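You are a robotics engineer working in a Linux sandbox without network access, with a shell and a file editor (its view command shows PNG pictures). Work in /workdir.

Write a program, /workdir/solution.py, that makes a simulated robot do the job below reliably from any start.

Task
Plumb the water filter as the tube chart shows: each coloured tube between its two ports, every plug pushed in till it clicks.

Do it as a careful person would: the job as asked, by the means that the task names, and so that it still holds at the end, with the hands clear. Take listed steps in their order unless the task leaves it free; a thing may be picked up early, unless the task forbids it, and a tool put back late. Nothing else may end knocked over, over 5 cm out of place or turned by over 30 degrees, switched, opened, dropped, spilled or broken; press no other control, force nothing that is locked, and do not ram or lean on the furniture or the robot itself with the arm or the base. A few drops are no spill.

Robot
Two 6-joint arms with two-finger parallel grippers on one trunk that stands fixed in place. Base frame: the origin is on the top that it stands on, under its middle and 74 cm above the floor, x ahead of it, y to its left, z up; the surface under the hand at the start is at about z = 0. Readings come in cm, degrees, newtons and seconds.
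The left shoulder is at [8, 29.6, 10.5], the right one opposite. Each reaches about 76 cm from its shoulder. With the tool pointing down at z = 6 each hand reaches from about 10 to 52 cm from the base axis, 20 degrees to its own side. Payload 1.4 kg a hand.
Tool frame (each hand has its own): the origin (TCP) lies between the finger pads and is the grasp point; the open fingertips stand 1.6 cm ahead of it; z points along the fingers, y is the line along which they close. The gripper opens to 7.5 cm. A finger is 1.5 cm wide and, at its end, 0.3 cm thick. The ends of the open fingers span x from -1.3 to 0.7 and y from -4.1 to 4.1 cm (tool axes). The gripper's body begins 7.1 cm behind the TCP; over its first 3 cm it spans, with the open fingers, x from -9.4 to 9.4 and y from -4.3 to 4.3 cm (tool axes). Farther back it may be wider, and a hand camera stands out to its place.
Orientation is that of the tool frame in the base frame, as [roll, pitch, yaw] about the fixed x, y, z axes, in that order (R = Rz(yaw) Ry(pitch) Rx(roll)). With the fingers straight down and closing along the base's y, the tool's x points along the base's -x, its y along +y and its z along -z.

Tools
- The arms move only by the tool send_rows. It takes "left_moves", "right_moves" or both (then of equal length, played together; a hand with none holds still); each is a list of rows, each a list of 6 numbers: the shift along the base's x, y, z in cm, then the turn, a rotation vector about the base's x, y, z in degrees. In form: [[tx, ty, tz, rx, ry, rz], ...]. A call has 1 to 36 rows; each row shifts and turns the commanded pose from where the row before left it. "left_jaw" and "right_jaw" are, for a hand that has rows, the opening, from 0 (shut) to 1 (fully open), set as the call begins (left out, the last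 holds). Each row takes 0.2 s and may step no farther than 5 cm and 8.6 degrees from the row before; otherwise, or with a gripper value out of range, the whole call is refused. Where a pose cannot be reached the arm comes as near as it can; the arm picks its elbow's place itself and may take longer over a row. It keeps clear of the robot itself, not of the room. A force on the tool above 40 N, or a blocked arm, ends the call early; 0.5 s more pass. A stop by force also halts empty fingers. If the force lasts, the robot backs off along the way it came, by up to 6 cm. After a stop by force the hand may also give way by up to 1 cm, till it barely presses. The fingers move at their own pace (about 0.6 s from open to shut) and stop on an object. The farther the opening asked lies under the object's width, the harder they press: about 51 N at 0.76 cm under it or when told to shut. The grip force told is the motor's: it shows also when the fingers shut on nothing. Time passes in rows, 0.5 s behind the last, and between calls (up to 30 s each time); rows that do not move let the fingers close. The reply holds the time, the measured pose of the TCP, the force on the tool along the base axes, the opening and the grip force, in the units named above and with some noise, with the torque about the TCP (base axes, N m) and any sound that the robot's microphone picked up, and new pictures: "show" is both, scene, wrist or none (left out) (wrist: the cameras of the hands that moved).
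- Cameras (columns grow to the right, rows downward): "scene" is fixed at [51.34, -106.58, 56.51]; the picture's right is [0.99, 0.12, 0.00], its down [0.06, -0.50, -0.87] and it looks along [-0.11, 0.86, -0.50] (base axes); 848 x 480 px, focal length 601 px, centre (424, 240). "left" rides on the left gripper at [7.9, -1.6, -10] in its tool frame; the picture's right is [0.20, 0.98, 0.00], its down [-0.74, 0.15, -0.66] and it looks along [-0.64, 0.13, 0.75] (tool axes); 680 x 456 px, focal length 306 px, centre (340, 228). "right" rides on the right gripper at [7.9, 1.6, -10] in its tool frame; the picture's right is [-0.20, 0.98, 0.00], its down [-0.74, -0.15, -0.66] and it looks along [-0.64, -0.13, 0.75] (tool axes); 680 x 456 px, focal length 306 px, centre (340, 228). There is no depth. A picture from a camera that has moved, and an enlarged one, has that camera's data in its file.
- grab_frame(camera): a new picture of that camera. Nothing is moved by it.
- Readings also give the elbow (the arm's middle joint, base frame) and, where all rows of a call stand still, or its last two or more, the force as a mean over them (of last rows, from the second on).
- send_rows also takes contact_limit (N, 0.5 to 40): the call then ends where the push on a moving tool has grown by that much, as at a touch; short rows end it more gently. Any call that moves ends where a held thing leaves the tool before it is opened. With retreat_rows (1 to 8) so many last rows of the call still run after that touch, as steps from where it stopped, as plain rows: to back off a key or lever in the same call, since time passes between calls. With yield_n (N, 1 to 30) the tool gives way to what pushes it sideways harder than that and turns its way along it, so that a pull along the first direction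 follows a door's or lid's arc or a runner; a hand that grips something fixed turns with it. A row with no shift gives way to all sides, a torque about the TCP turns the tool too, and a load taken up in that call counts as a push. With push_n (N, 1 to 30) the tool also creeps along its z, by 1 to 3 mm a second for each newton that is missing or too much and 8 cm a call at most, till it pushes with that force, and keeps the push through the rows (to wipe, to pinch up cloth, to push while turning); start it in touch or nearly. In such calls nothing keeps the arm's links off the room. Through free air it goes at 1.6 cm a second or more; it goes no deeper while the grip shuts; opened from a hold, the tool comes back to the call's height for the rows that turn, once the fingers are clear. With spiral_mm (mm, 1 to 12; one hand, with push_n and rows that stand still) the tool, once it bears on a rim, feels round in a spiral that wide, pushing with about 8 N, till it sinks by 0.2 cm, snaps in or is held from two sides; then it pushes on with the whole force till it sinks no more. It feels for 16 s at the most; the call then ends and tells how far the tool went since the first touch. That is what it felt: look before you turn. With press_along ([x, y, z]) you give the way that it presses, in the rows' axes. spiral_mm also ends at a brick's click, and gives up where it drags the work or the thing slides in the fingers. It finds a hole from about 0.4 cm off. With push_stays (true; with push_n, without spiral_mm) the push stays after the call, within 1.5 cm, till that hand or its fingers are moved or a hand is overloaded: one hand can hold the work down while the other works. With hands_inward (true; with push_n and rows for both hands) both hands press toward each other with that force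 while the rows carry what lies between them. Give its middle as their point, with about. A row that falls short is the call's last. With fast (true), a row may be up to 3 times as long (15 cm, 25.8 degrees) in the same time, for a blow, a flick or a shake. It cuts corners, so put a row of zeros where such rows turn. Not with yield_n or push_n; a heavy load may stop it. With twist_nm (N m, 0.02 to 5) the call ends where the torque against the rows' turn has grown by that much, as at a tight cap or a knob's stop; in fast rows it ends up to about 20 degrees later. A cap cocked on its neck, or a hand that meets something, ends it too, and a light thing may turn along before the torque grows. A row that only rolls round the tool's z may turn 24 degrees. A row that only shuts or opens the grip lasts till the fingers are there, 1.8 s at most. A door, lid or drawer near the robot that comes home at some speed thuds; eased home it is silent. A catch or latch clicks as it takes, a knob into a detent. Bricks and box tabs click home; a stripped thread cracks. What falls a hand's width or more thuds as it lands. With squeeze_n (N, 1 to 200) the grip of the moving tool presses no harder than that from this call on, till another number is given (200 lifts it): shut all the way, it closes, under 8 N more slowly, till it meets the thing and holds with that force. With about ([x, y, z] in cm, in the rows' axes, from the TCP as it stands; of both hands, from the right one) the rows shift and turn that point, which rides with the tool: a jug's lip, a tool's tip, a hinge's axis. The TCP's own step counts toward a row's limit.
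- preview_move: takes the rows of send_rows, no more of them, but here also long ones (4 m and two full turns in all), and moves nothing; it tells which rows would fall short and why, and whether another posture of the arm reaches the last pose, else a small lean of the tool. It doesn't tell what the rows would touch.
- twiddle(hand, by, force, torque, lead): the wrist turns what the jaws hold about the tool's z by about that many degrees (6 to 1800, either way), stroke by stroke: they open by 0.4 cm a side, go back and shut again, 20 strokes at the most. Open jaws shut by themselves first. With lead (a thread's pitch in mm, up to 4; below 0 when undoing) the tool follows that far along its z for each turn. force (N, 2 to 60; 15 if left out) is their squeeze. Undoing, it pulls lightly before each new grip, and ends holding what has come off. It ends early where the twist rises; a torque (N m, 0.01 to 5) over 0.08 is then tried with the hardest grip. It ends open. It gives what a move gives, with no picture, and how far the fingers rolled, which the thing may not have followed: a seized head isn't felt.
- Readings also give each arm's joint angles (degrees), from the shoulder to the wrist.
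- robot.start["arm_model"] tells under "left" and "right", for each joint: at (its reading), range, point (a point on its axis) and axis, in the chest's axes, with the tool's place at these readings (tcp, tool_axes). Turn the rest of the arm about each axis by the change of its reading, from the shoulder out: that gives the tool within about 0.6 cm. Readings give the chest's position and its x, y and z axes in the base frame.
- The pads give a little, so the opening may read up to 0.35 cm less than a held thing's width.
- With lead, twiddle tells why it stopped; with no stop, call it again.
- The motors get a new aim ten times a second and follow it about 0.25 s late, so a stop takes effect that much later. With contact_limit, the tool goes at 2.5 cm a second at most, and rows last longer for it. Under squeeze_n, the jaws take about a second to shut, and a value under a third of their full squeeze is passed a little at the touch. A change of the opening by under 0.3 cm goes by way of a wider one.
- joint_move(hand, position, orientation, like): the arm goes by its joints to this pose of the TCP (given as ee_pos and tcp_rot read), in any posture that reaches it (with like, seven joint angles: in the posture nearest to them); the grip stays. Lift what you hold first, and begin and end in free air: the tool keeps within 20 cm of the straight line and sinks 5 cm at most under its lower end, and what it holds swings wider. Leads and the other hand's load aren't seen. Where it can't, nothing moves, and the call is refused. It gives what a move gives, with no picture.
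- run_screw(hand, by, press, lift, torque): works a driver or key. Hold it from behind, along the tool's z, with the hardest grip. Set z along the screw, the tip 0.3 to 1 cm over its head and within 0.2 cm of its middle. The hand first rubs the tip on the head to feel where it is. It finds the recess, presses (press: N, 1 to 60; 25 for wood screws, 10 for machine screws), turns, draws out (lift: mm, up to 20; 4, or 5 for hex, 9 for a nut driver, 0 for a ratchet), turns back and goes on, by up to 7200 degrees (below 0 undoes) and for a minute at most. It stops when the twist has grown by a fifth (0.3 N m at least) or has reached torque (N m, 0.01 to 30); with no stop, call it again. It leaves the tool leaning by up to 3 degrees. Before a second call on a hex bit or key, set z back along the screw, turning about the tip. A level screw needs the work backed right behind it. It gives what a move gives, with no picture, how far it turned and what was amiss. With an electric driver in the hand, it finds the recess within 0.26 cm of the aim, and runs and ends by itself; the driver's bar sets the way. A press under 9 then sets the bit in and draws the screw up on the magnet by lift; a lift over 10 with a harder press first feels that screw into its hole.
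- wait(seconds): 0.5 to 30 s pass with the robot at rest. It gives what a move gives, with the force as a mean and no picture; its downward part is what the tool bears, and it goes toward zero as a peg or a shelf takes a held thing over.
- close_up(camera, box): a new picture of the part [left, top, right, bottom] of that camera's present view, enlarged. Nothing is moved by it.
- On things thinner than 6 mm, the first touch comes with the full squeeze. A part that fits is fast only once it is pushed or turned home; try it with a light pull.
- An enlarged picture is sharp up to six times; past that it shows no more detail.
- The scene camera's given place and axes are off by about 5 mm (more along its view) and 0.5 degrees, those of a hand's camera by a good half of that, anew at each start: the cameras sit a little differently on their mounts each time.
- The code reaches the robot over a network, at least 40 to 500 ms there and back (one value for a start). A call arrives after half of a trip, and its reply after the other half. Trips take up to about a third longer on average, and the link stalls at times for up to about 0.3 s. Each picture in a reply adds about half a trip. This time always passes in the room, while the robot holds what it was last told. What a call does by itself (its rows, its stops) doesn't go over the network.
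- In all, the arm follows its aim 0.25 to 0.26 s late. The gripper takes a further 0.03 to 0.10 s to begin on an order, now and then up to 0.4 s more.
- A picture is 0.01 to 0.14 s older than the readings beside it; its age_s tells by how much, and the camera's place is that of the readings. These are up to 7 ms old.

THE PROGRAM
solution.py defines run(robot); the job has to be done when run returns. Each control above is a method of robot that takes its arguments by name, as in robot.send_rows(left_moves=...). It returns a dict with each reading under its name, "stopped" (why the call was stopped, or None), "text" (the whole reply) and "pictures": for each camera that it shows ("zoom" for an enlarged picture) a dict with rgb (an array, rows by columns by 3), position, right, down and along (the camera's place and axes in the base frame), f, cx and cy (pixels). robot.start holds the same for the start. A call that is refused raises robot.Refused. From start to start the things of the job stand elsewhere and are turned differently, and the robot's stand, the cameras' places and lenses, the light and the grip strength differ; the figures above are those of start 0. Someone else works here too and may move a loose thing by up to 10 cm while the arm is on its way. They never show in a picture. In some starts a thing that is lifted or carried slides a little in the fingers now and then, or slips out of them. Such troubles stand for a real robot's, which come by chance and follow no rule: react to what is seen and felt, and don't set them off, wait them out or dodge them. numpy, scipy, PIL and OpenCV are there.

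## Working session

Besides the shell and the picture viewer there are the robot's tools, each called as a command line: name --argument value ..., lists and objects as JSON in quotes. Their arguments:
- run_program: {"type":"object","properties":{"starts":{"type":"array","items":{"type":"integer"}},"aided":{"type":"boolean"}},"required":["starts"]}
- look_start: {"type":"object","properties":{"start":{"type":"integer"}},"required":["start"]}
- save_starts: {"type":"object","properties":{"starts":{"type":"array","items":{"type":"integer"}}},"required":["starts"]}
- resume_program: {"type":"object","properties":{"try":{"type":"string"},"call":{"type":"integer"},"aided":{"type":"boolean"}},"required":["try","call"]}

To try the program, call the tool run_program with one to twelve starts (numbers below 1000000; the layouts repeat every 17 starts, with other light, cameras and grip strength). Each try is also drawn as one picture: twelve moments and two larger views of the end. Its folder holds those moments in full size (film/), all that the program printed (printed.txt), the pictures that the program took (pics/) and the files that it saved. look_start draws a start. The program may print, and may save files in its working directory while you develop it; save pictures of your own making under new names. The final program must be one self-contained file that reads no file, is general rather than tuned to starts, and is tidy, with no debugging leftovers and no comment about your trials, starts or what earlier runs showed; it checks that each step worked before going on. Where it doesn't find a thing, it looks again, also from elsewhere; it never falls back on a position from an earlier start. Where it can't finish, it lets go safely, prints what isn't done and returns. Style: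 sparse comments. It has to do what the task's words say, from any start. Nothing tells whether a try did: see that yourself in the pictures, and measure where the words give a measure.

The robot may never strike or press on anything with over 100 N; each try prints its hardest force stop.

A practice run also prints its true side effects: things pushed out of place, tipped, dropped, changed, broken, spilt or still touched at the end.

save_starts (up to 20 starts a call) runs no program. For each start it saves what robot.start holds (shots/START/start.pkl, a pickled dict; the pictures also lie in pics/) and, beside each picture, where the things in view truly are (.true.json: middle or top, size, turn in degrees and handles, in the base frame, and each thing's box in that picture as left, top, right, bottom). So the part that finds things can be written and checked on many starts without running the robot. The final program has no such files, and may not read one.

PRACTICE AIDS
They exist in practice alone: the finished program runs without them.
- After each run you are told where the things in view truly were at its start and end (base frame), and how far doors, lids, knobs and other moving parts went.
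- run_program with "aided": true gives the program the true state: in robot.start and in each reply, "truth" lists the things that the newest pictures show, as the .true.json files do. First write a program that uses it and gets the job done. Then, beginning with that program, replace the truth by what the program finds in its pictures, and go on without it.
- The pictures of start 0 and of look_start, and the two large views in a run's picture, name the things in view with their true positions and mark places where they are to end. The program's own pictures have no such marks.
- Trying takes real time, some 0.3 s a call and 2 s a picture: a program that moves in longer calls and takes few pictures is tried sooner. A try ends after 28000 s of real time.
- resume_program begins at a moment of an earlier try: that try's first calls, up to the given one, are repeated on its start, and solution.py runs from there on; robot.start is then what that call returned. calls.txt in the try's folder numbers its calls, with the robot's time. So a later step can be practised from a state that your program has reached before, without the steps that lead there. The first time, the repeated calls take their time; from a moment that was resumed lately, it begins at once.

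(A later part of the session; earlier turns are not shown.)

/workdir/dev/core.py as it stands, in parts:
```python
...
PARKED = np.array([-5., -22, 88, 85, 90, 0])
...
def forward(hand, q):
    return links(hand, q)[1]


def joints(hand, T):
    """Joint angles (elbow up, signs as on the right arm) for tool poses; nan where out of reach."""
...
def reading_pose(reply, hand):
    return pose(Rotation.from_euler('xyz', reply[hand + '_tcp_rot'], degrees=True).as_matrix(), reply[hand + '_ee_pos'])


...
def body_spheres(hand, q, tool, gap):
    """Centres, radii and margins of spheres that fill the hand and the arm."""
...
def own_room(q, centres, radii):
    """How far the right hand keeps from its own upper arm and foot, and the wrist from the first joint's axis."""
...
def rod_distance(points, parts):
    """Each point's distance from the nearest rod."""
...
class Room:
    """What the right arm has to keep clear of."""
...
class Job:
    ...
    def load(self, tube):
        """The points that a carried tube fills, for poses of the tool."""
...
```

```bash
cd /workdir; sed -n 1,330p parts/p7_job.py
```

```text
SURVEY = np.array([(-10, -15, 92, 85, 130, -95), (25, -15, 92, 85, 135, -100), (45, -5, 85, 85, 130, -95),
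                   (0, -25, 105, 84, 90, 0), (-50, -15, 92, 85, 45, 100), (-20, -15, 92, 85, 50, 95),
                   (15, -15, 92, 85, 45, 100)], float)
CLEAR = 0.55  # the match from which on a plug is not mistaken for anything else
POKES = np.stack(grid(*[np.arange(-0.7, 0.71, 0.07)] * 2), 1)  # places ahead of and beside a hole as seen


class Tube:
    def __init__(self, colour, ports):
        self.colour, self.ports, self.seated = colour, ports, []
        self.length = 6 + 0.54 * norm(PORT_XYZ[ports[0]] - PORT_XYZ[ports[1]])  # from its plugs to its bend
        self.place = None
        self.away = self.rest = None  # once a plug is seated: the other's bearing from it, and where that should be
        self.plan, self.side = None, 1
        self.misses = self.turns = self.stands = 0


class Job:
    def __init__(self, robot):
        self.arm = Arm(robot)
        self.room, self.cal = self.arm.room, self.arm.cal
        self.white, self.tubes = None, []
        self.held = None  # the plug's middle and axis in the tool's axes, and the side of the other plug
        self.taken = None  # the tool's pose when it closed, and the plug's
        self.offsets = [np.array([-0.04, 0])]  # how far ahead of and beside their pictures the holes have been felt

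    def port(self, index):
        return apply(self.cal.board, PORT_XYZ[index])

    def shots(self, tube, views):
        return [(view, tint(view, tube.colour, self.white)) for view in views]

    def survey(self):
        """Parks the left arm, and finds the filter, the chart and the tubes."""
        arm, views, chart = self.arm, [], None
        left, right = arm.posture('left'), arm.posture()
        arm.follow([left, np.r_[left[0], -15, 110, 80, 90, 0], PARKED], 'left')
        arm.follow([right, np.r_[right[0], -20, 100, 82, 90, 0]], gap=0)
        for swing in (0, 12, -12):
            for q in SURVEY + [swing, 0, 0, 0, 0, 0]:
                if arm.follow([arm.posture(), q]):
                    raise Setback('the arm was stopped while looking round')
                views.append(arm.look())
            if calibrate(self.cal, views):
                self.white = plate_colour(views, self.cal.board)
                chart = read_chart(views, self.cal.board, self.white)
            if chart:
                break
        else:
            raise Setback('the filter and its chart could not be made out')
        self.room.chart = chart[0]
        move_rods(self.cal.stand(), self.room.robot)
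        self.tubes = [Tube(*item) for item in chart[1].items()]
        views = [table_view(view, self.room) for view in views]
        for tube in self.tubes:
            shots = self.shots(tube, views)
            plugs = lying_plugs(shots, self.cal.board[:3, 3], 54, CLEAR)
            if plugs:
                self.note_lying(tube, plugs, tube_trace(shots, plugs))
        self.room.span_table()
        self.tubes = plumbing_order(self.room, self.tubes)

    def note_lying(self, tube, plugs, trace=()):
        tube.place = np.mean([plug[0] for plug in plugs], 0)
        parts = [plug_rod(*plug[:2]) for plug in plugs]
        if len(trace):
            parts.append(np.c_[trace, trace, np.full(len(trace), 0.5)])
        else:
            parts += [rods([middle, middle - tube.length * axis], 0.5) for middle, axis, _ in plugs]
        self.room.tubes[tube.colour] = np.concatenate(parts)

    def look_at(self, points, slopes, distances, *more):
        arm = self.arm
        arm.travel(vantage(self.room, arm.posture(), arm.gap, np.atleast_2d(points), slopes, distances, *more))
        view = arm.look()
        self.follow_filter(view)
        return view

    def follow_filter(self, view):
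        """Keeps up with the filter, should it have been moved; tells whether this view shows where it is."""
        empty, board = np.setdiff1d(np.arange(len(PORTS)), list(self.room.plugged)).astype(int), self.cal.board
        ports, eye = self.port(empty), view.camera[:3, 3]
        due = (view.sees(ports[:, None] + np.c_[RING, np.zeros(8)]).all(1) & (angle(eye - ports, UP) < 55)).sum()
        if due < 2:
            return False
        for reach in (0.5, 1.7, None):
            guess = board if reach else (find_board(view, board) or [None])[0]
            moved, agree = (None, 0) if guess is None else match_board(view, guess, empty, reach or 0.5)
            if agree >= max(2, due / 2) or (reach == 0.5 and agree >= due / 3):
                break
        else:
            return False
        change = moved @ inverse(board)
        if norm(apply(change, ports) - ports).min() > 0.3 and agree > 1:
            self.cal.board = moved
            for tube in self.tubes:
                tube.plan = None if norm(moved[:3, 3] - board[:3, 3]) > 1.5 else tube.plan
                if tube.seated:
                    tube.rest = apply(change, tube.rest)
                    move_rods(change, self.room.tubes[tube.colour])
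        return True

    def search_spots(self, tube):
        x, y = grid(np.arange(-10, 80, 18.), np.arange(-80, 40, 18.))
        spots = np.stack([x, y, np.full_like(x, 2)], 1)
        spots = spots[(self.room.overhang(spots) < 8) & (self.room.firm_distance(spots) > 0)]
        if tube.place is None:
            return spots
        return np.r_[[tube.place], spots[np.argsort(norm(spots - tube.place))]]

    def plugs_near(self, tube, spot, expected):
        """The plugs of a free tube round a spot on the table, and points on the tube if it lies flat."""
        view = self.look_at(spot, (0., 15, 30), (22, 26, 30) if expected else (30, 36))
        shots = self.shots(tube, [table_view(view, self.room)])
        plugs = lying_plugs(shots, spot, 20)
        if plugs and (not expected or len(plugs) < 2 or norm(plugs[0][0] - spot) > 7):
            spot = plugs[0][0]
            view = self.look_at(spot, (0., 15, 30), (22, 26, 30))
            shots = self.shots(tube, [table_view(view, self.room)])
            plugs = lying_plugs(shots, spot, 16)
        if plugs and tube.misses < 2:
            return plugs, tube_trace(shots, plugs)
        if plugs or self.room.firm_distance(spot, False) < 8:
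            raised = self.find_raised(tube, plugs[0][0] if plugs else spot * [1, 1, 0] + 4 * UP, 14, [view])
            plugs = [next((flat for flat in plugs if norm(flat[0] - plug[0]) < 0.6), plug) for plug in raised]
        return plugs, ()

    def find_free(self, tube):
        """The plugs of a tube that is in no port: where it was last, or else where they are seen best."""
        best = 0, [], ()
        for k, spot in enumerate(self.search_spots(tube)):
            expected = k == 0 and tube.place is not None
            try:
                plugs, trace = self.plugs_near(tube, spot, expected)
            except Setback:
                continue
            if plugs and plugs[0][2] > best[0]:
                best = plugs[0][2], plugs, trace
                if best[0] > CLEAR or (expected and tube.misses != 3):
                    break
        if not best[1]:
            raise Setback('it is nowhere to be seen')
        self.note_lying(tube, *best[1:])
        return best[1]

    def another_view(self, tube, spots, views, slopes, distances, wide):
        """Adds to the views of these spots one from elsewhere."""
        spots, eyes = np.atleast_2d(spots), [view.camera[:3, 3] for view in views]
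        view = self.look_at(np.r_[spots + 0.8 * UP, spots - 0.8 * UP], slopes, distances, eyes, [tube.colour], wide)
        views.append(filter_view(view, self.room))

    def find_raised(self, tube, centre, reach, views=()):
        """The loose plugs near a point, in any pose, from two views or more."""
        views, spots = [filter_view(view, self.room) for view in views], centre
        for sure in (None, 0.58, 0.5, 0.44)[len(views):]:
            self.another_view(tube, spots, views, (15., 30, 45), (26, 31, 36), False)
            if sure:
                plugs = raised_plugs(self.shots(tube, views), self.room, centre, reach)
                if plugs and plugs[0][2] > sure - 0.1 * (tube.colour == 'black'):
                    return plugs
                spots = [plug[0] for plug in plugs] or spots
        return []

    def find_hanging(self, tube):
        """The free plug of a half plugged tube: where it should rest, or else where it may have fallen."""
        (seat, away), doubtful = self.stance(tube), []
        others = [rest for rest in other_rests(self.room, seat, away, tube.length) if norm(rest - tube.rest) > 1.2]
        for rest in (tube.rest, *others):
            views, spot = [], rest
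            for sure in (None, 0.48, 0.45):
                self.another_view(tube, spot, views, (30., 40, 52), (20, 24, 29), True)
                if sure:
                    spot, axis, match = hanging_plug(self.shots(tube, views), self.room, seat, away, tube.length, rest)
                    match += 0.06 * (spot[2] < LOW and len(views) > 2)
                    if match > sure:
                        return spot, axis, match
                    if match < 0.33:
                        break
                    doubtful.append((spot, axis, match))
        if doubtful and tube.misses % 2 == 0:
            return max(doubtful, key=lambda plug: plug[2])
        for plug in self.find_raised(tube, seat, 24):
            return plug
        raise Setback('its second plug is not to be seen')

    def confirm(self, tube, plug, closing, lies):
        """Takes a last look at a plug from near by; gives its middle and axis."""
        view, (middle, axis) = self.arm.look(), plug[:2]
        steep = angle(view.camera[:3, 3] - middle, -axis) > 40
        frame = np.stack([axis, closing, np.cross(axis, closing)], 1)
        spread = [0.35 if steep else 0.05, 0.35, 0, 0, 0, 4] if lies else [0.03, 0.15, 0.15, 0, 0, 0]
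        *seen, match = fit_plug(self.shots(tube, [view]), middle, axis, spread, frame, pull=0.005)
        if match[0] < 0.24 and tube.misses % 2 == 0:
            raise Setback('its plug is not where it was')
        return seen if lies and match[0] > 0.35 else (middle, axis)

    def close_on(self, T, middle, axis, side, behind=0):
        """Shuts the fingers on a plug, or on the tube this far behind it."""
        arm = self.arm
        arm.settle(T, apply(inverse(T), middle - behind * axis), 3)
        if not 0.3 < arm.grip(0.15 * bool(behind)) < 1.6:
            raise Setback('the fingers missed its plug')
        slipped = arm.gap < 1.1 and not behind
        middle = middle + 1.7 * axis * (slipped and arm.gap < 0.8)
        self.held, self.taken = (*grip_of(arm.tool, middle, axis), side), (arm.tool, (middle, axis))
        if slipped:
            raise Setback('the fingers closed behind its plug')

    def take(self, tube, plug, theta, spin, skew, others):
        """Takes a plug of a free tube from above."""
        aimed, wide = turn(skew * UP) @ plug[1], OPEN + abs(skew) / 40
        closing, T = spun(aimed, theta, spin), grasps(plug[0], aimed, theta, spin)
        roomy = self.room.distance(plug[0] + np.array([[-0.6], [0.6]]) * wide * closing, [tube.colour]).min() > 0.8
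        if not roomy or abs(closing[2]) >= 0.2:
            wide -= OPEN - NARROW
        gap, shift = finger_room(plug, closing, others, wide)
        self.arm.travel(self.cal.reading(shifted(T, shift + 5 * UP)), gap)
        middle, axis = self.confirm(tube, plug, spun(plug[1], theta, spin), lies_flat(plug))
        aimed = turn(skew * UP) @ axis
        T = shifted(grasps(middle, aimed, theta, spin), shift - 0.5 * abs(closing[2]) * lies_flat(plug) * UP)
        self.arm.slide(drawn_back(T, aimed, -1.6 * np.sign(theta), 0))
        self.close_on(T, middle, aimed, np.sign((others[0][0] - middle) @ closing))

    def take_hanging(self, tube, plug, theta, spin, behind=0):
        T = drawn_back(grasps(plug[0] - behind * plug[1], plug[1], theta, spin), plug[1], -0.5 * bool(behind), 0)
        way = way_out(self.room, T, plug[1], AJAR)[::-1]
        self.arm.travel(self.cal.reading(way[0]), AJAR)
        self.confirm(tube, plug, T[:3, 1], False)
        self.arm.slide(*way[1:], T, contact_limit=14)
        self.close_on(T, *plug[:2], 0, behind)

    def load(self, tube):
        """The points that a carried tube fills, for poses of the tool."""
        middle, axis, side = self.held

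        def points(tool):
            line = hanging_line(apply(tool, middle), tool[:, :3, :3] @ axis, side * tool[:, :3, 1], tube.length)
            return densify(line)

        return points

    def still_holds(self, least=1.05):
        if not least < self.arm.gap < 1.6:
            raise Setback('it slipped from the fingers')

    def lift(self, tube):
        """Lifts the hand straight up, as far as it reaches."""
        poses = shifted(self.arm.tool, np.arange(max(LIFT + 1.8 - self.arm.tool[2, 3], 1))[:, None] * UP)
        self.arm.slide(poses[max(np.flatnonzero(joint_room(self.cal.reading(poses)) > 2), default=0)], step=2)
        self.room.tubes.pop(tube.colour, None)
        self.still_holds(0.3)

    def lay_down(self, tube, T):
        arm = self.arm
        arm.travel(self.cal.reading(shifted(T, LIFT * UP)), load=self.load(tube))
        self.still_holds(0.3)
        arm.slide(shifted(T, 0.6 * UP))
        arm.settle(T, tries=2)
        middle, axis, side = self.held
        middle, axis = apply(T, middle), unit(T[:3, :3] @ axis * [1, 1, 0])
        self.note_lying(tube, [(middle + k * side * U_WIDTH * T[:3, 1], axis, 1) for k in (0, 1)])
        arm.grip(2.6)
        self.held = None
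        arm.slide(shifted(T, 6 * UP), step=2)

    def places(self, tube, start, anyhow):
        """Where a tube may be laid to be picked at the slant, or (with anyhow) else from straight above."""
        places = [places_to_lay(self.room, tube.colour, tube.length, tube.side, start, theta)
                  for theta in ((SLANT, PLUMB) if anyhow else (SLANT,))]
        return [np.concatenate(values) for values in zip(*places)]

    def first_plug(self, tube):
        """Takes a plug of a free tube to its port, or else lays the tube so that this can be done."""
        plugs = self.find_free(tube)
        tube.plan = tube.plan or first_ports(self.room, tube.colour, tube.ports, tube.length)
        if not tube.plan:
            raise Setback('its ports are out of reach')
        tube.side = max(tube.plan, key=tube.plan.get)
        sides = [side for side in tube.plan if tube.plan[tube.side][0] - tube.plan[side][0] < 0.3 + 0.15 * tube.turns]
        options = pick_options(self.room, tube.colour, plugs)
        for rating, side, plug, theta, spin, skew, others in options:
            if theta == SLANT and abs(spin) < 10 and rating > -0.3 and side in sides:
                self.take(tube, plug, theta, spin, skew, others)
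                self.lift(tube)
                _, port, bearing = tube.plan[side]
                self.arm.travel(self.cal.reading(self.over(self.port(port), bearing, *FIRST)), load=self.load(tube))
                self.seat(tube, port, bearing, FIRST)
                return
        places = self.places(tube, tube.place, tube.turns % 2 == 0)
        option = turning_pick(self.room, tube.colour, options, places)
        if option is None:
            raise Setback('it lies out of reach')
        self.take(tube, *option[2:])
        self.lift(tube)
        self.put_back(tube, places)
        tube.turns, tube.misses = tube.turns + 1, 0

    def put_back(self, tube, places):
        rating, T = lay_way(self.room, tube.colour, self.held, places)
        if rating < -5:
            raise Setback('there is no place to lay it')
        self.lay_down(tube, T)
        if tube.turns > 1:
            self.room.mishaps.append(T)

    def second_plug(self, tube):
        arm, room, plug = self.arm, self.room, self.find_hanging(tube)
        (seat, away), port = self.stance(tube), np.setdiff1d(tube.ports, tube.seated)[0]
        self.note_hanging(tube, plug)
        ends = end_ease(room, self.port(port), seat, tube.colour)
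        rating, theta, spin, bearing = second_grasp(room, tube.colour, seat, plug, tube.length, ends)
        low = plug[0][2] < LOW
        if low and rating + 0.5 * tube.stands < detour_rating(room, tube.colour, seat, away, tube.length, ends):
            self.raise_plug(tube, plug)
        elif rating > -5:
            self.take_hanging(tube, plug, theta, spin)
            arm.slide(*way_up(room, arm.tool, plug), self.over(self.port(port), bearing, *SECOND))
            self.seat(tube, port, bearing, SECOND)
        else:
            raise Setback('its second plug is out of reach')

    def raise_plug(self, tube, plug):
        """Takes the tube above a plug that hangs too low, and stands the plug on a cartridge."""
        behind, anywhere = max(ON_CREST - plug[0][2], 2.4), dict.fromkeys(np.arange(-45, -24, 5.), 0 * BEARINGS)
        seat, away = self.stance(tube)
        middle = perch(self.room, seat, away)[0]
        goal = middle, leaning(seat, away, middle)
        rating, theta, spin, _ = second_grasp(self.room, tube.colour, seat, (plug[0] - behind * plug[1], plug[1]),
                                              tube.length, anywhere, setting_down(plug, goal))
        tube.stands += 1
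```

```bash
cd /workdir; sed -n 330,600p parts/p7_job.py
```

```text
        tube.stands += 1
        if rating < -5:
            raise Setback('it hangs out of reach')
        self.take_hanging(tube, plug, theta, spin, behind)
        self.stand(tube, goal)

    def stand(self, tube, goal):
        """Leaves a second plug in a pose beside the first."""
        arm, T = self.arm, self.taken[0]
        T = setting_down((apply(T, self.held[0]), T[:3, :3] @ self.held[1]), goal) @ T
        if norm(T[:3, 3] - arm.tool[:3, 3]) > 1:
            arm.slide(shifted(arm.tool, lift_of([apply(arm.tool, self.held[0])])), shifted(T, lift_of(goal)))
            arm.settle(shifted(T, 0.9 * UP), self.tip(), 2)
            arm.slide(T)
        arm.grip(AJAR)
        self.held = None
        self.note_hanging(tube, goal)
        arm.slide(*way_out(self.room, arm.tool, goal[1], arm.gap))

    def stance(self, tube):
        """The middle of a tube's first plug, and the way from there to where the other would hang by itself."""
        return self.port(tube.seated[0]) + PLUG_FRONT * UP, self.room.across(tube.away)

    def note_hanging(self, tube, plug):
        tube.rest = plug[0]
        self.room.tubes[tube.colour] = arch_rods(self.stance(tube)[0], *plug[:2], tube.length)

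    def tip(self):
        return self.held[0] + PLUG_TIP * self.held[1]

    def over(self, hole, bearing, height, back=0.0):
        """The tool's pose with the held plug upright and its tip this high over a hole."""
        T = holding((self.tip(), self.held[1]), hole + height * UP, -UP, self.room.across(bearing))
        return drawn_back(T, -UP, back, 0)

    def depth(self):
        return PORT_TOP - apply(self.arm.tool, self.tip())[2]

    def sight_hole(self, tube, port):
        """Where the port's hole is seen from just behind it; where the tube hides it, its neighbours tell."""
        arm, before, guess = self.arm, self.port(port), None
        asides = shifted(arm.tool, np.array([[2.4], [-2.6], [3.8], [-4]]) * arm.tool[:3, 1] + 0.7 * UP)
        q = self.cal.reading(asides)
        free = (joint_room(q) > 0) & (self.room.clearances(q, arm.gap, [tube.colour]) > [0, -1]).all(1)
        for T in [None, *asides[free][:3]]:
            if T is not None:
                arm.slide(T)
            view = arm.look()
            pixels = locate_ports(view, self.port(port)[None], 0.6)[1]
            if not len(pixels) and self.follow_filter(view):
                if norm(self.port(port) - before) > 2:
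                    raise Setback('its port is not where it was')
                ports = self.port(np.argsort(norm(PORT_XYZ - PORT_XYZ[port])))
                found, seen = locate_ports(view, ports, 0.6)
                if len(found):
                    guess, pixels = view.on_level(seen[0], PORT_TOP) + ports[0] - ports[found[0]], seen[found == 0]
            if len(pixels):
                return view.on_level(pixels[0], PORT_TOP)
        return self.port(port) if guess is None else guess

    def measure_grip(self):
        """Finds out how the plug sits in the fingers; the bigger a change, the clearer it has to be."""
        self.still_holds()
        view = self.arm.close_up(apply(self.arm.tool, self.held[0]), 2.4)
        grip, match = held_plug(view, self.cal.tool(view.q), self.held)
        for guess in slid_grips(self.held) if match < 1.2 else ():
            other, rival = held_plug(view, self.cal.tool(view.q), guess)
            if rival > max(match + 0.12, 1):
                grip, match = other, rival
        if match > min(0.85 + 0.012 * angle(grip[1], self.held[1]), 1):
            self.held = (*grip, self.held[2])

    def best_bearing(self, tube, hole, bearing, hover):
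        """Suits the bearing to the plug's seat in the fingers; where none suits, the plug may go in a little aslant."""
        planned = self.held[1]
        self.measure_grip()
        rated = port_ease(self.room, hole, self.held, tube.colour, hover, -1) - (wrap(BEARINGS - bearing) / 18) ** 2
        if rated.max() > -3:
            return BEARINGS[rated.argmax()]
        if angle(self.held[1], planned) > 10:
            raise Setback('its plug is too far askew in the fingers')
        self.held = (self.tip() - PLUG_TIP * planned, planned, self.held[2])
        return bearing

    def other_plug(self, tube, rest=None):
        """Over what point the free plug is seen beside the held one; it should be at `rest`, or else hang freely."""
        view = filter_view(self.arm.look(), self.room)
        held, away = apply(self.arm.tool, self.held[0]), unit(self.held[2] * self.arm.tool[:3, 1] * [1, 1, 0])
        rest = held + BESIDE * away - sag(tube.length) * UP if rest is None else rest
        middle, _, match = hanging_plug(self.shots(tube, [view]), self.room, held, away, tube.length, rest)
        return (middle if match > 0.3 else rest) * [1, 1, 0]

    def land(self, tube, hole, bearing, shift):
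        """Lowers a first plug by way of a shift from its hole, so that the other comes to stand on a cartridge."""
        arm, clear = self.arm, sag(tube.length) + 0.4
        arm.slide(self.over(hole + shift, bearing, FIRST[0]), self.over(hole + shift, bearing, clear), step=1, rest=8)
        error = (hole + shift + BESIDE * self.held[2] * self.room.across(bearing)) * [1, 1, 0] - self.other_plug(tube)
        T = shifted(arm.tool, error * (norm(error) < 1.5))
        arm.settle(T, self.tip(), 2)
        arm.slide(shifted(T, (0.6 + self.depth()) * UP), self.over(hole, bearing, 0.7), step=0.5)

    def seat(self, tube, port, bearing, hover):
        """Feels the held plug into a port, pushes it home and lets go."""
        arm, room = self.arm, self.room
        odds = (1 + norm((POKES - np.mean(self.offsets, 0)) / [0.2, 0.17]) ** 2) ** -1.7
        for tries in range(4):
            hole = self.sight_hole(tube, port)
            bearing = self.best_bearing(tube, hole, bearing, hover)
            seat, away = hole + PLUG_FRONT * UP, self.held[2] * room.across(bearing)
            rest, shift = (seat, None) if tube.seated else rest_place(room, seat, away, tube.length)
            if shift is None:
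                arm.slide(self.over(hole, bearing, hover[0]), self.over(hole, bearing, 0.7))
            else:
                self.land(tube, hole, bearing, shift)
            found = self.find_hole(hole, bearing, odds)
            if found is not None:
                may_land_again = shift is not None and tries < 2 and not arm.clicks
                if may_land_again and norm((self.other_plug(tube, rest) - rest)[:2]) > 1.4:
                    arm.press(self.tip(), (self.over(found, bearing, 0.7), 0, 4))
                elif self.push_home(found, bearing, hole):
                    break
            arm.slide(shifted(arm.tool, (hover[0] + self.depth()) * UP), self.over(hole, bearing, *hover))
        else:
            raise Setback('its plug did not go in')
        arm.grip(AJAR)
        tube.seated.append(port)
        tube.away, tube.misses, self.held = bearing + 180 * (self.held[2] < 0), 0, None
        self.note_hanging(tube, (rest, -UP if len(tube.seated) > 1 else leaning(seat, away, rest)))
        way = way_out(room, arm.tool, -UP, arm.gap)
        room.plugged.add(port)
        arm.slide(*way)

    def find_hole(self, hole, bearing, odds):
        """Pokes round where a hole should be till the stem sinks in; gives the place, or None.

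        The odds of each place of POKES fall as it is tried.
        """
        arm, tip = self.arm, self.tip()
        axes = self.room.across(bearing + np.array([90, 0]))
        spots, catch = hole + POKES @ axes, np.exp(-(norm(POKES[:, None] - POKES) / 0.2) ** 2)
        aim, arm.clicks, rim = spots[(catch @ odds).argmax()], 0, 9
        for _ in range(7):
            above, below = self.over(aim, bearing, 0.5), self.over(aim, bearing, -0.45)
            arm.settle(above, tip, 2)
            start = shifted(above, (arm.tool[2, 3] - above[2, 3]) * UP)
            arm.press(tip, (start, 0, 0), (below, 0, 3), (below, 0, 1), (below, 8, 2))
            self.still_holds()
            depth = self.depth()
            rim = min(rim, depth)
            if norm(arm.force[:2]) > 7.5:
                raise Setback('the hand bears on something beside the port')
            if depth > 2 and not arm.clicks:
                break
            if depth > min(0.7, rim + 0.5) or arm.clicks:
                odds *= 0.05 + catch[norm(spots - aim).argmin()]
                return aim
            odds *= 1 - 0.9 * np.exp(-(norm((spots - apply(arm.tool, tip) - 0.12 * axes[0])[:, :2]) / 0.19) ** 4)
            aim = spots[(catch @ odds).argmax()]
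            arm.press(tip, (shifted(above, 0.3 * UP), 0, 3), (self.over(aim, bearing, 0.7), 0, 2))
        return None

    def push_home(self, hole, bearing, seen):
        """Pushes a plug whose stem is in its hole till it clicks; tells whether it then stands a light pull."""
        arm, seated = self.arm, self.over(hole, bearing, -STEM)
        for force in (21, 26, 30):
            if not arm.clicks:
                arm.press(self.tip(), (seated, force, 4))
        pushed = self.depth()
        seated = shifted(seated, max(STEM + 0.3 - pushed, 0) * UP)  # it may stick out farther than it seemed to
        for force in (4.5, 8, 12):
            arm.press(self.tip(), (seated, -force, 5))
            risen = pushed - self.depth()
            if risen > 1.5 or arm.force[2] < -2:
                break
        holds = arm.clicks > 0 and risen < 1.5
        if holds:
            offset = self.room.across(bearing + np.array([90, 0])) @ (apply(arm.tool, self.tip()) - seen)
            self.offsets.append(np.clip(offset, -0.4, 0.4))
            arm.press(self.tip(), (seated, 21, 5))  # the pull may have drawn it up a little
        arm.press(self.tip(), (seated, 0, 4))
        self.still_holds()
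        return holds

    def let_go(self, tube):
        """Puts down what the hand holds and gets the hand clear."""
        arm = self.arm
        try:
            if self.held is not None and arm.gap > 0.3:
                if tube.seated:
                    self.stand(tube, self.taken[1])
                else:
                    self.lift(tube)
                    self.put_back(tube, self.places(tube, arm.tool[:3, 3], True))
                return
        except Setback:
            pass
        if self.held is not None and not tube.seated:
            if arm.gap > 0.3:
                arm.sink()
            tube.place = arm.tool[:3, 3] * [1, 1, 0] + PLUG_RADIUS * UP
        self.held = None
        arm.grip(3.0)
        arm.back_off()

    def step(self, tube):
        doubt = False
        try:
            self.second_plug(tube) if tube.seated else self.first_plug(tube)
        except Setback as setback:
            print(f'{tube.colour} tube: {setback}')
            tube.misses += 1
            self.room.mishaps.append(self.arm.tool)
            self.let_go(tube)
            tube.plan, doubt = None, tube.misses % 2 == 0 or 'port' in str(setback)
        if doubt or self.arm.popped:
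            self.inspect()

    def inspect(self):
        """Looks over the filter, and takes ports that are empty off the list of those done."""
        self.arm.popped = False
        for spot in apply(self.cal.board, [(0, y, PORT_TOP + 1) for y in (10, -10)]):
            try:
                view = self.look_at(spot, (0., 15, 30, 45), (30, 36, 42), (), COLOURS, True)
            except Setback:
                continue
            empty = set(locate_ports(view, self.port(np.arange(len(PORTS))), 0.3)[0])
            self.room.plugged -= empty
            for tube in self.tubes:
                if set(tube.seated) & empty:
                    print(f'{tube.colour} tube: a plug has come out')
                    tube.place, tube.seated = self.stance(tube)[0], [port for port in tube.seated if port not in empty]
                    if tube.seated:
                        tube.away = azimuth(PORT_XYZ[sum(tube.ports) - tube.seated[0]] - PORT_XYZ[tube.seated[0]])
                        tube.rest = rest_place(self.room, *self.stance(tube), tube.length)[0]

    def plumb(self):
        for _ in range(2):
            for tube in self.tubes:
                tube.misses, steps = 0, 0
                while len(tube.seated) < 2 and tube.misses < 6 and steps < 14:
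                    self.step(tube)
                    steps += 1
            self.inspect()
            if all(len(tube.seated) == 2 for tube in self.tubes):
                return


def run(robot):
    job = Job(robot)
    try:
        job.survey()
        job.plumb()
    except (Setback, robot.Refused) as setback:
        print(f'Stopped: {setback}')
    missing = [f'the {tube.colour} tube is not in {PORT_NAMES[port]}'
               for tube in job.tubes for port in tube.ports if port not in tube.seated]
    if job.tubes and not missing:
        print('All tubes are plugged in.')
    else:
        print('Not done:', '; '.join(missing) or 'no tube is plugged in')
```

```bash
cd /workdir/dev; grep -l "meet the robot" ../runs/*/log.txt | wc -l; grep -c "meet the robot" ../runs/*/log.txt | grep -v ":0"; grep -h "out of reach" ../runs/*/log.txt | sed -E 's/.*\(row [0-9]+: //; s/; short.*//' | sed -E 's/[0-9.]+/N/g' | sort | uniq -c | sort -rn | head -20; sed -n 195,288p ../parts/p2_calibration.py
```

```text
15
../runs/019_start2/log.txt:4
../runs/023_start5/log.txt:5
../runs/024_start11/log.txt:2
../runs/024_start2/log.txt:4
../runs/027_start34/log.txt:11
../runs/027_start43/log.txt:4
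../runs/031_start58/log.txt:1
../runs/031_start62/log.txt:3
../runs/031_start67/log.txt:1
../runs/033_start68/log.txt:3
../runs/033_start71/log.txt:1
../runs/036_start98/log.txt:1
../runs/037_start143/log.txt:13
../runs/038_start125/log.txt:28
../runs/038_start160/log.txt:2
     83 the arm would meet the robot's body
     11 the arm would meet the other arm
     11 joint N at its end (N is at the shoulder)
      9  N  N  x raise_plug it hangs out of reach
      8  N N  x raise_plug it hangs out of reach
      4 the arm can't take that pose from this posture
      2  N N   x stand a pose is out of reach
      2   N   N  x lift a pose is out of reach
      1  N N  x raise_plug a pose is out of reach
      1  N  N   x hang_back a pose is out of reach
      1   N  N  x raise_plug it hangs out of reach
      1   N  N  x lift a pose is out of reach
    @property
    def mount(self):
        return self.given_mount @ nudge(self.values[9:15])

    def foot(self, v):
        R = turn([v[0], v[1], 0])
        return pose(R, SHOULDER[self.hand] - R @ SHOULDER[self.hand] + v[2] * UP)

    def bias(self, q, v):
        (shoulder, elbow, _, wrist, centre, outward), T = links(self.hand, q)
        side = np.cross(UP, heading(q[..., 0]))
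        hand = centre + 5 * T[..., :3, 2]

        def lever(point, pivot, axis=side):
            return -0.1 * (np.cross(point - pivot, UP) * axis).sum(-1)

        load = np.stack([1.7 * lever(elbow, shoulder) + lever(wrist, shoulder) + 1.2 * lever(hand, shoulder),
                         lever(wrist, elbow) + 1.2 * lever(hand, elbow),
                         1.2 * lever(hand, wrist), 1.2 * lever(hand, centre, -outward)], -1)
        none = np.zeros_like(load[..., :1])
        return v[3:9] + np.concatenate([none, load * v[15:19], none], -1)

    def tool(self, q, v=None):
        v = self.values if v is None else v
        return self.foot(v) @ forward(self.hand, q + self.bias(q, v))

    def reading(self, T):
        """The joint readings at which the tool truly has the pose T."""
        q = joints(self.hand, inverse(self.foot(self.values)) @ T)
        return q - self.bias(q, self.values)

    def stand(self):
        """The pose of the robot's stand; the readings err least for fingertips that point down straight ahead."""
        q, (x, y, _) = np.array([0., 25, 73, 82, 90, 0]), SHOULDER[self.hand]
        tip = self.tool(q)[:3, 3] - SHOULDER[self.hand]
        return flat_pose(x, y, azimuth(tip)) @ flat_pose(tip[0] - forward(self.hand, q)[0, 3], -y, 0)

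    def note(self, view, found, pixels):
        ports = apply(self.board, PORT_XYZ[found])
        here = view.project(ports)
        J = np.stack([(view.project(ports, view.camera @ nudge(d)) - here).ravel() for d in np.diag(self.SHAKE)], 1)
        noise = 0.15 * np.sqrt(view.f / 306)
        whiten = np.linalg.inv(np.linalg.cholesky(J @ J.T + noise ** 2 * np.eye(len(J))))
        self.sightings.append((view.q, PORT_XYZ[found], (pixels - view.centre) / view.f, whiten * view.f))

    def fit(self):
        q = np.array([s[0] for s in self.sightings])

        def errors(v):
            seen_from = inverse(self.tool(q, v) @ self.given_mount @ nudge(v[9:15])) @ flat_pose(*v[19:])
            out = [((v - self.USUAL) / self.SPREAD)[:19]]
            for T, (_, ports, slopes, whiten) in zip(seen_from, self.sightings):
                local = apply(T, ports)
                out.append(whiten @ (local[:, :2] / local[:, 2:] - slopes).ravel())
            return np.concatenate(out)

        self.values = least_squares(errors, self.values, loss='soft_l1', f_scale=3, x_scale=self.SPREAD,
                                    max_nfev=40).x


def calibrate(cal, views):
    """Fits a calibration to the ports in the first views; tells whether enough of them were seen."""
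    boards = sorted(((find_board(view), view) for view in views), key=lambda item: -len(item[0][1]) if item[0] else 0)
    if not boards[0][0] or len(boards[0][0][1]) < 6:
        return False
    board, cal.sightings = boards[0][0][0], []
    cal.board = board
    for seen, view in boards:
        if seen and len(seen[1]) >= 5 and norm(seen[0][:3, 3] - board[:3, 3]) < 6:
            cal.note(view, *seen[1:])
    for reach in (0.8, 0.4, None):
        cal.fit()
        for view in views:
            view.camera = cal.tool(view.q) @ cal.mount
        if reach:
            sightings = [(view, *locate_ports(view, apply(cal.board, PORT_XYZ), reach)) for view in views]
            sightings = [sighting for sighting in sightings if len(sighting[1]) >= 2]
            if len(sightings) < 4:
                return False
            cal.sightings = []
            for sighting in sightings:
                cal.note(*sighting)
    return True


def reading_pose(reply, hand):
    return pose(Rotation.from_euler('xyz', reply[hand + '_tcp_rot'], degrees=True).as_matrix(), reply[hand + '_ee_pos'])


def camera_pose(picture):
    axes = np.stack([picture['right'], picture['down'], picture['along']], 1)
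    return pose(Rotation.from_matrix(axes).as_matrix(), picture['position'])
```

```bash
cd /workdir/dev; cat > b1.py <<'E'
import glob,pickle,sys,re
from core import *
np.set_printoptions(precision=1,suppress=True,linewidth=200)
room=Room(None,PARKED)
n=len(room.robot); names={n-7:'base',n-6:'pole',n-5:'lsh',n-4:'f',n-3:'f',n-2:'f',n-1:'f'}
allq=[]
for f in sorted(glob.glob('../runs/0[23]*/data.pkl')):
    try: D=pickle.load(open(f,'rb'))
    except Exception as e: continue
    last=None
    for c,k,r in D['rows']:
        if 'right_moves' not in k: continue
        q=joints('right',reading_pose(r,'right'))
        hit="meet the robot" in r['text']
        allq.append((f.split('/')[2],c,hit,q))
        if hit:
            if last is not None and abs(q-last).max()<1: continue
            last=q
            ce,ra,ma=body_spheres('right',q[None],forward('right',q[None]),r['right_grip_width'])
            out=[]
            for j in range(n-7,n):
                d=rod_distance(ce[0],room.robot[j:j+1])-ra
                if d.min()<5: out.append('%s %.1f s%d/%d %s'%(names[j],d.min(),d.argmin(),len(d),ce[0,d.argmin()]))
            print(f.split('/')[2],c,q,'own %.1f'%own_room(q[None],ce,ra)[0],out)
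pickle.dump(allq,open('allq.pkl','wb'))
E
export OMP_NUM_THREADS=1 OPENBLAS_NUM_THREADS=1; python3 b1.py; grep calibrate ../runs/038_start125/log.txt
```

```text
023_start5 35 [101.2 -12.8 138.2  51.3 132.7  96.8] own 4.8 ['base -1.5 s69/82 [-4.1 -7.7  7. ]', 'pole -0.3 s35/82 [ 4.3 -5.9 11.4]']
023_start5 47 [ 99.2 -11.  141.7  44.2 132.6  94.1] own 4.9 ['base -2.5 s69/82 [-3.4 -7.4  5. ]', 'pole -0.3 s35/82 [ 5.  -5.7  9.5]']
024_start11 82 [-50.9 -27.3 150.1  33.5  62.4 -42.7] own 2.0 ['f 4.0 s69/82 [  9.3 -40.7   6.9]']
024_start2 100 [-62.  -30.7 151.   60.   53.9  88.7] own -0.7 []
024_start2 133 [-60.4 -26.1 151.   55.4  51.3  89.4] own -1.3 []
027_start34 219 [114.9 -26.5 147.6  37.   81.6 -27.9] own 1.7 ['base 1.3 s20/82 [ -3.2 -10.3   7.5]', 'pole 0.2 s48/82 [-4.9 -6.7 13.5]']
027_start34 654 [-70.8  -9.3 138.7  86.3  56.9  33.1] own 2.0 []
027_start34 662 [-51.6 -32.4 136.   72.7  75.1  83. ] own 4.2 []
027_start34 690 [-50.1 -31.8 136.5  71.2  78.6  87.6] own 4.4 []
027_start43 483 [  96.3  -25.   148.9   44.1  128.7 -103.4] own 1.0 ['base 2.0 s48/82 [ 5.2 -9.1  9.1]', 'pole 3.4 s48/82 [ 5.2 -9.1  9.1]']
027_start43 499 [  96.5  -24.3  149.7   42.8  129.  -103.1] own 1.0 ['base 1.8 s48/82 [ 5.3 -9.1  8.6]', 'pole 3.4 s48/82 [ 5.3 -9.1  8.6]']
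031_start58 367 [ 81.6 -10.9 145.5  61.4 132.9 -77.2] own 1.7 ['f 4.9 s60/82 [ 11.9 -19.2   5.8]']
031_start62 94 [-50.9 -29.3 150.5  34.9  62.3 -42.9] own 1.5 ['f 4.0 s69/82 [  9.  -40.3   7.1]']
031_start67 424 [  3.2 -49.3 152.9  31.5  88.9  13.6] own -0.9 []
033_start68 163 [115.3 -27.4 145.4  39.3  82.6 -27.4] own 1.8 ['base 0.5 s14/82 [-2.3 -9.6  6.8]', 'pole -0.1 s48/82 [-4.9 -6.5 14.8]']
033_start71 746 [ -7.2 -24.1 132.8  70.   73.8  34. ] own 4.7 []
036_start98 51 [ -4.2 -13.7 134.   64.7  91.1 -24.2] own 0.3 []
037_start143 77 [77.7 39.5 69.4 55.6 88.2 52.9] own 16.5 ['f 3.4 s1/82 [11.3 19.6  4.1]']
037_start143 94 [80.8 39.5 65.6 58.6 92.2 53.8] own 16.2 ['lsh 3.7 s25/82 [11.2 20.2 13.1]', 'f 4.0 s1/82 [ 9.8 20.2  5.6]']
037_start143 121 [85.5 38.6 63.8 57.6 98.9 37.9] own 16.3 ['base 4.5 s69/82 [ 0.9 10.4 15. ]', 'pole 2.6 s69/82 [ 0.9 10.4 15. ]', 'lsh 1.1 s54/82 [11.4 24.5 18.5]', 'f 4.9 s1/82 [ 8.5 20.2  6.7]']
037_start143 461 [80.7 38.9 64.9 61.5 90.8 65.4] own 15.9 ['lsh 3.6 s23/82 [ 9.4 19.6 13.6]', 'f 4.8 s1/82 [ 9.5 20.3  6.5]']
038_start125 21 [ 71.1 -31.6 144.4  41.6  85.4   6.6] own 0.7 ['base 4.1 s5/82 [ 9.5 -9.5  5.7]']
038_start125 36 [ 75.7 -27.8 142.2  40.2  87.8  -1.6] own 1.2 ['base 3.3 s5/82 [ 9.3 -8.5  5.6]', 'pole 3.8 s60/82 [ 9.  -3.7 14.2]']
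038_start125 53 [ 78.5 -36.5 143.4  43.4  91.    8.2] own 0.5 ['base 3.5 s1/82 [ 8.1 -9.7  6.2]', 'pole 4.7 s31/82 [ 8.9 -6.2 16.4]']
038_start125 68 [ 79.6 -36.7 143.8  40.2  92.6   5.4] own 1.0 ['base 3.3 s1/82 [ 8.8 -8.7  6.5]', 'pole 4.4 s60/82 [ 8.5 -4.7 16.8]']
038_start125 89 [ 77.6 -32.6 145.1  37.   90.4   1.5] own 1.2 ['base 3.1 s5/82 [ 9.2 -8.1  6. ]', 'pole 4.0 s60/82 [ 8.8 -4.1 14.9]']
038_start125 90 [ 77.4 -31.5 152.5  28.2  90.    0.6] own 0.8 ['base 2.4 s21/82 [ 8.7 -8.2  7.6]', 'pole 3.1 s60/82 [ 8.7 -4.4 11.6]', 'f 4.6 s69/82 [  6.  -22.    7.7]', 'f 4.6 s69/82 [  6.  -22.    7.7]']
038_start125 95 [ 77.2 -32.  152.   29.5  89.9   0.4] own 0.6 ['base 2.4 s21/82 [ 8.4 -8.3  7.8]', 'pole 3.2 s31/82 [ 8.8 -5.4 12. ]', 'f 4.9 s69/82 [  6.  -22.2   8. ]', 'f 4.9 s69/82 [  6.  -22.2   8. ]']
038_start125 104 [ 80.7 -37.1 143.9  41.5 110.    8.7] own 0.8 []
038_start160 364 [ 81.  -11.1 145.5  61.2 132.7 -77.7] own 1.7 ['f 4.9 s60/82 [ 12.  -19.2   5.9]']
  16   39  < calibrate  = True [  0.03  -0.36  -0.12   0.    -0.31  -0.16  -4.64   1.68   2.6   -0.2    0.02   0.57  -0.05   0.02   0.11   0.03   0.07   0.34   0.32  43.27 -13.19  47.37] [9.5s]
```

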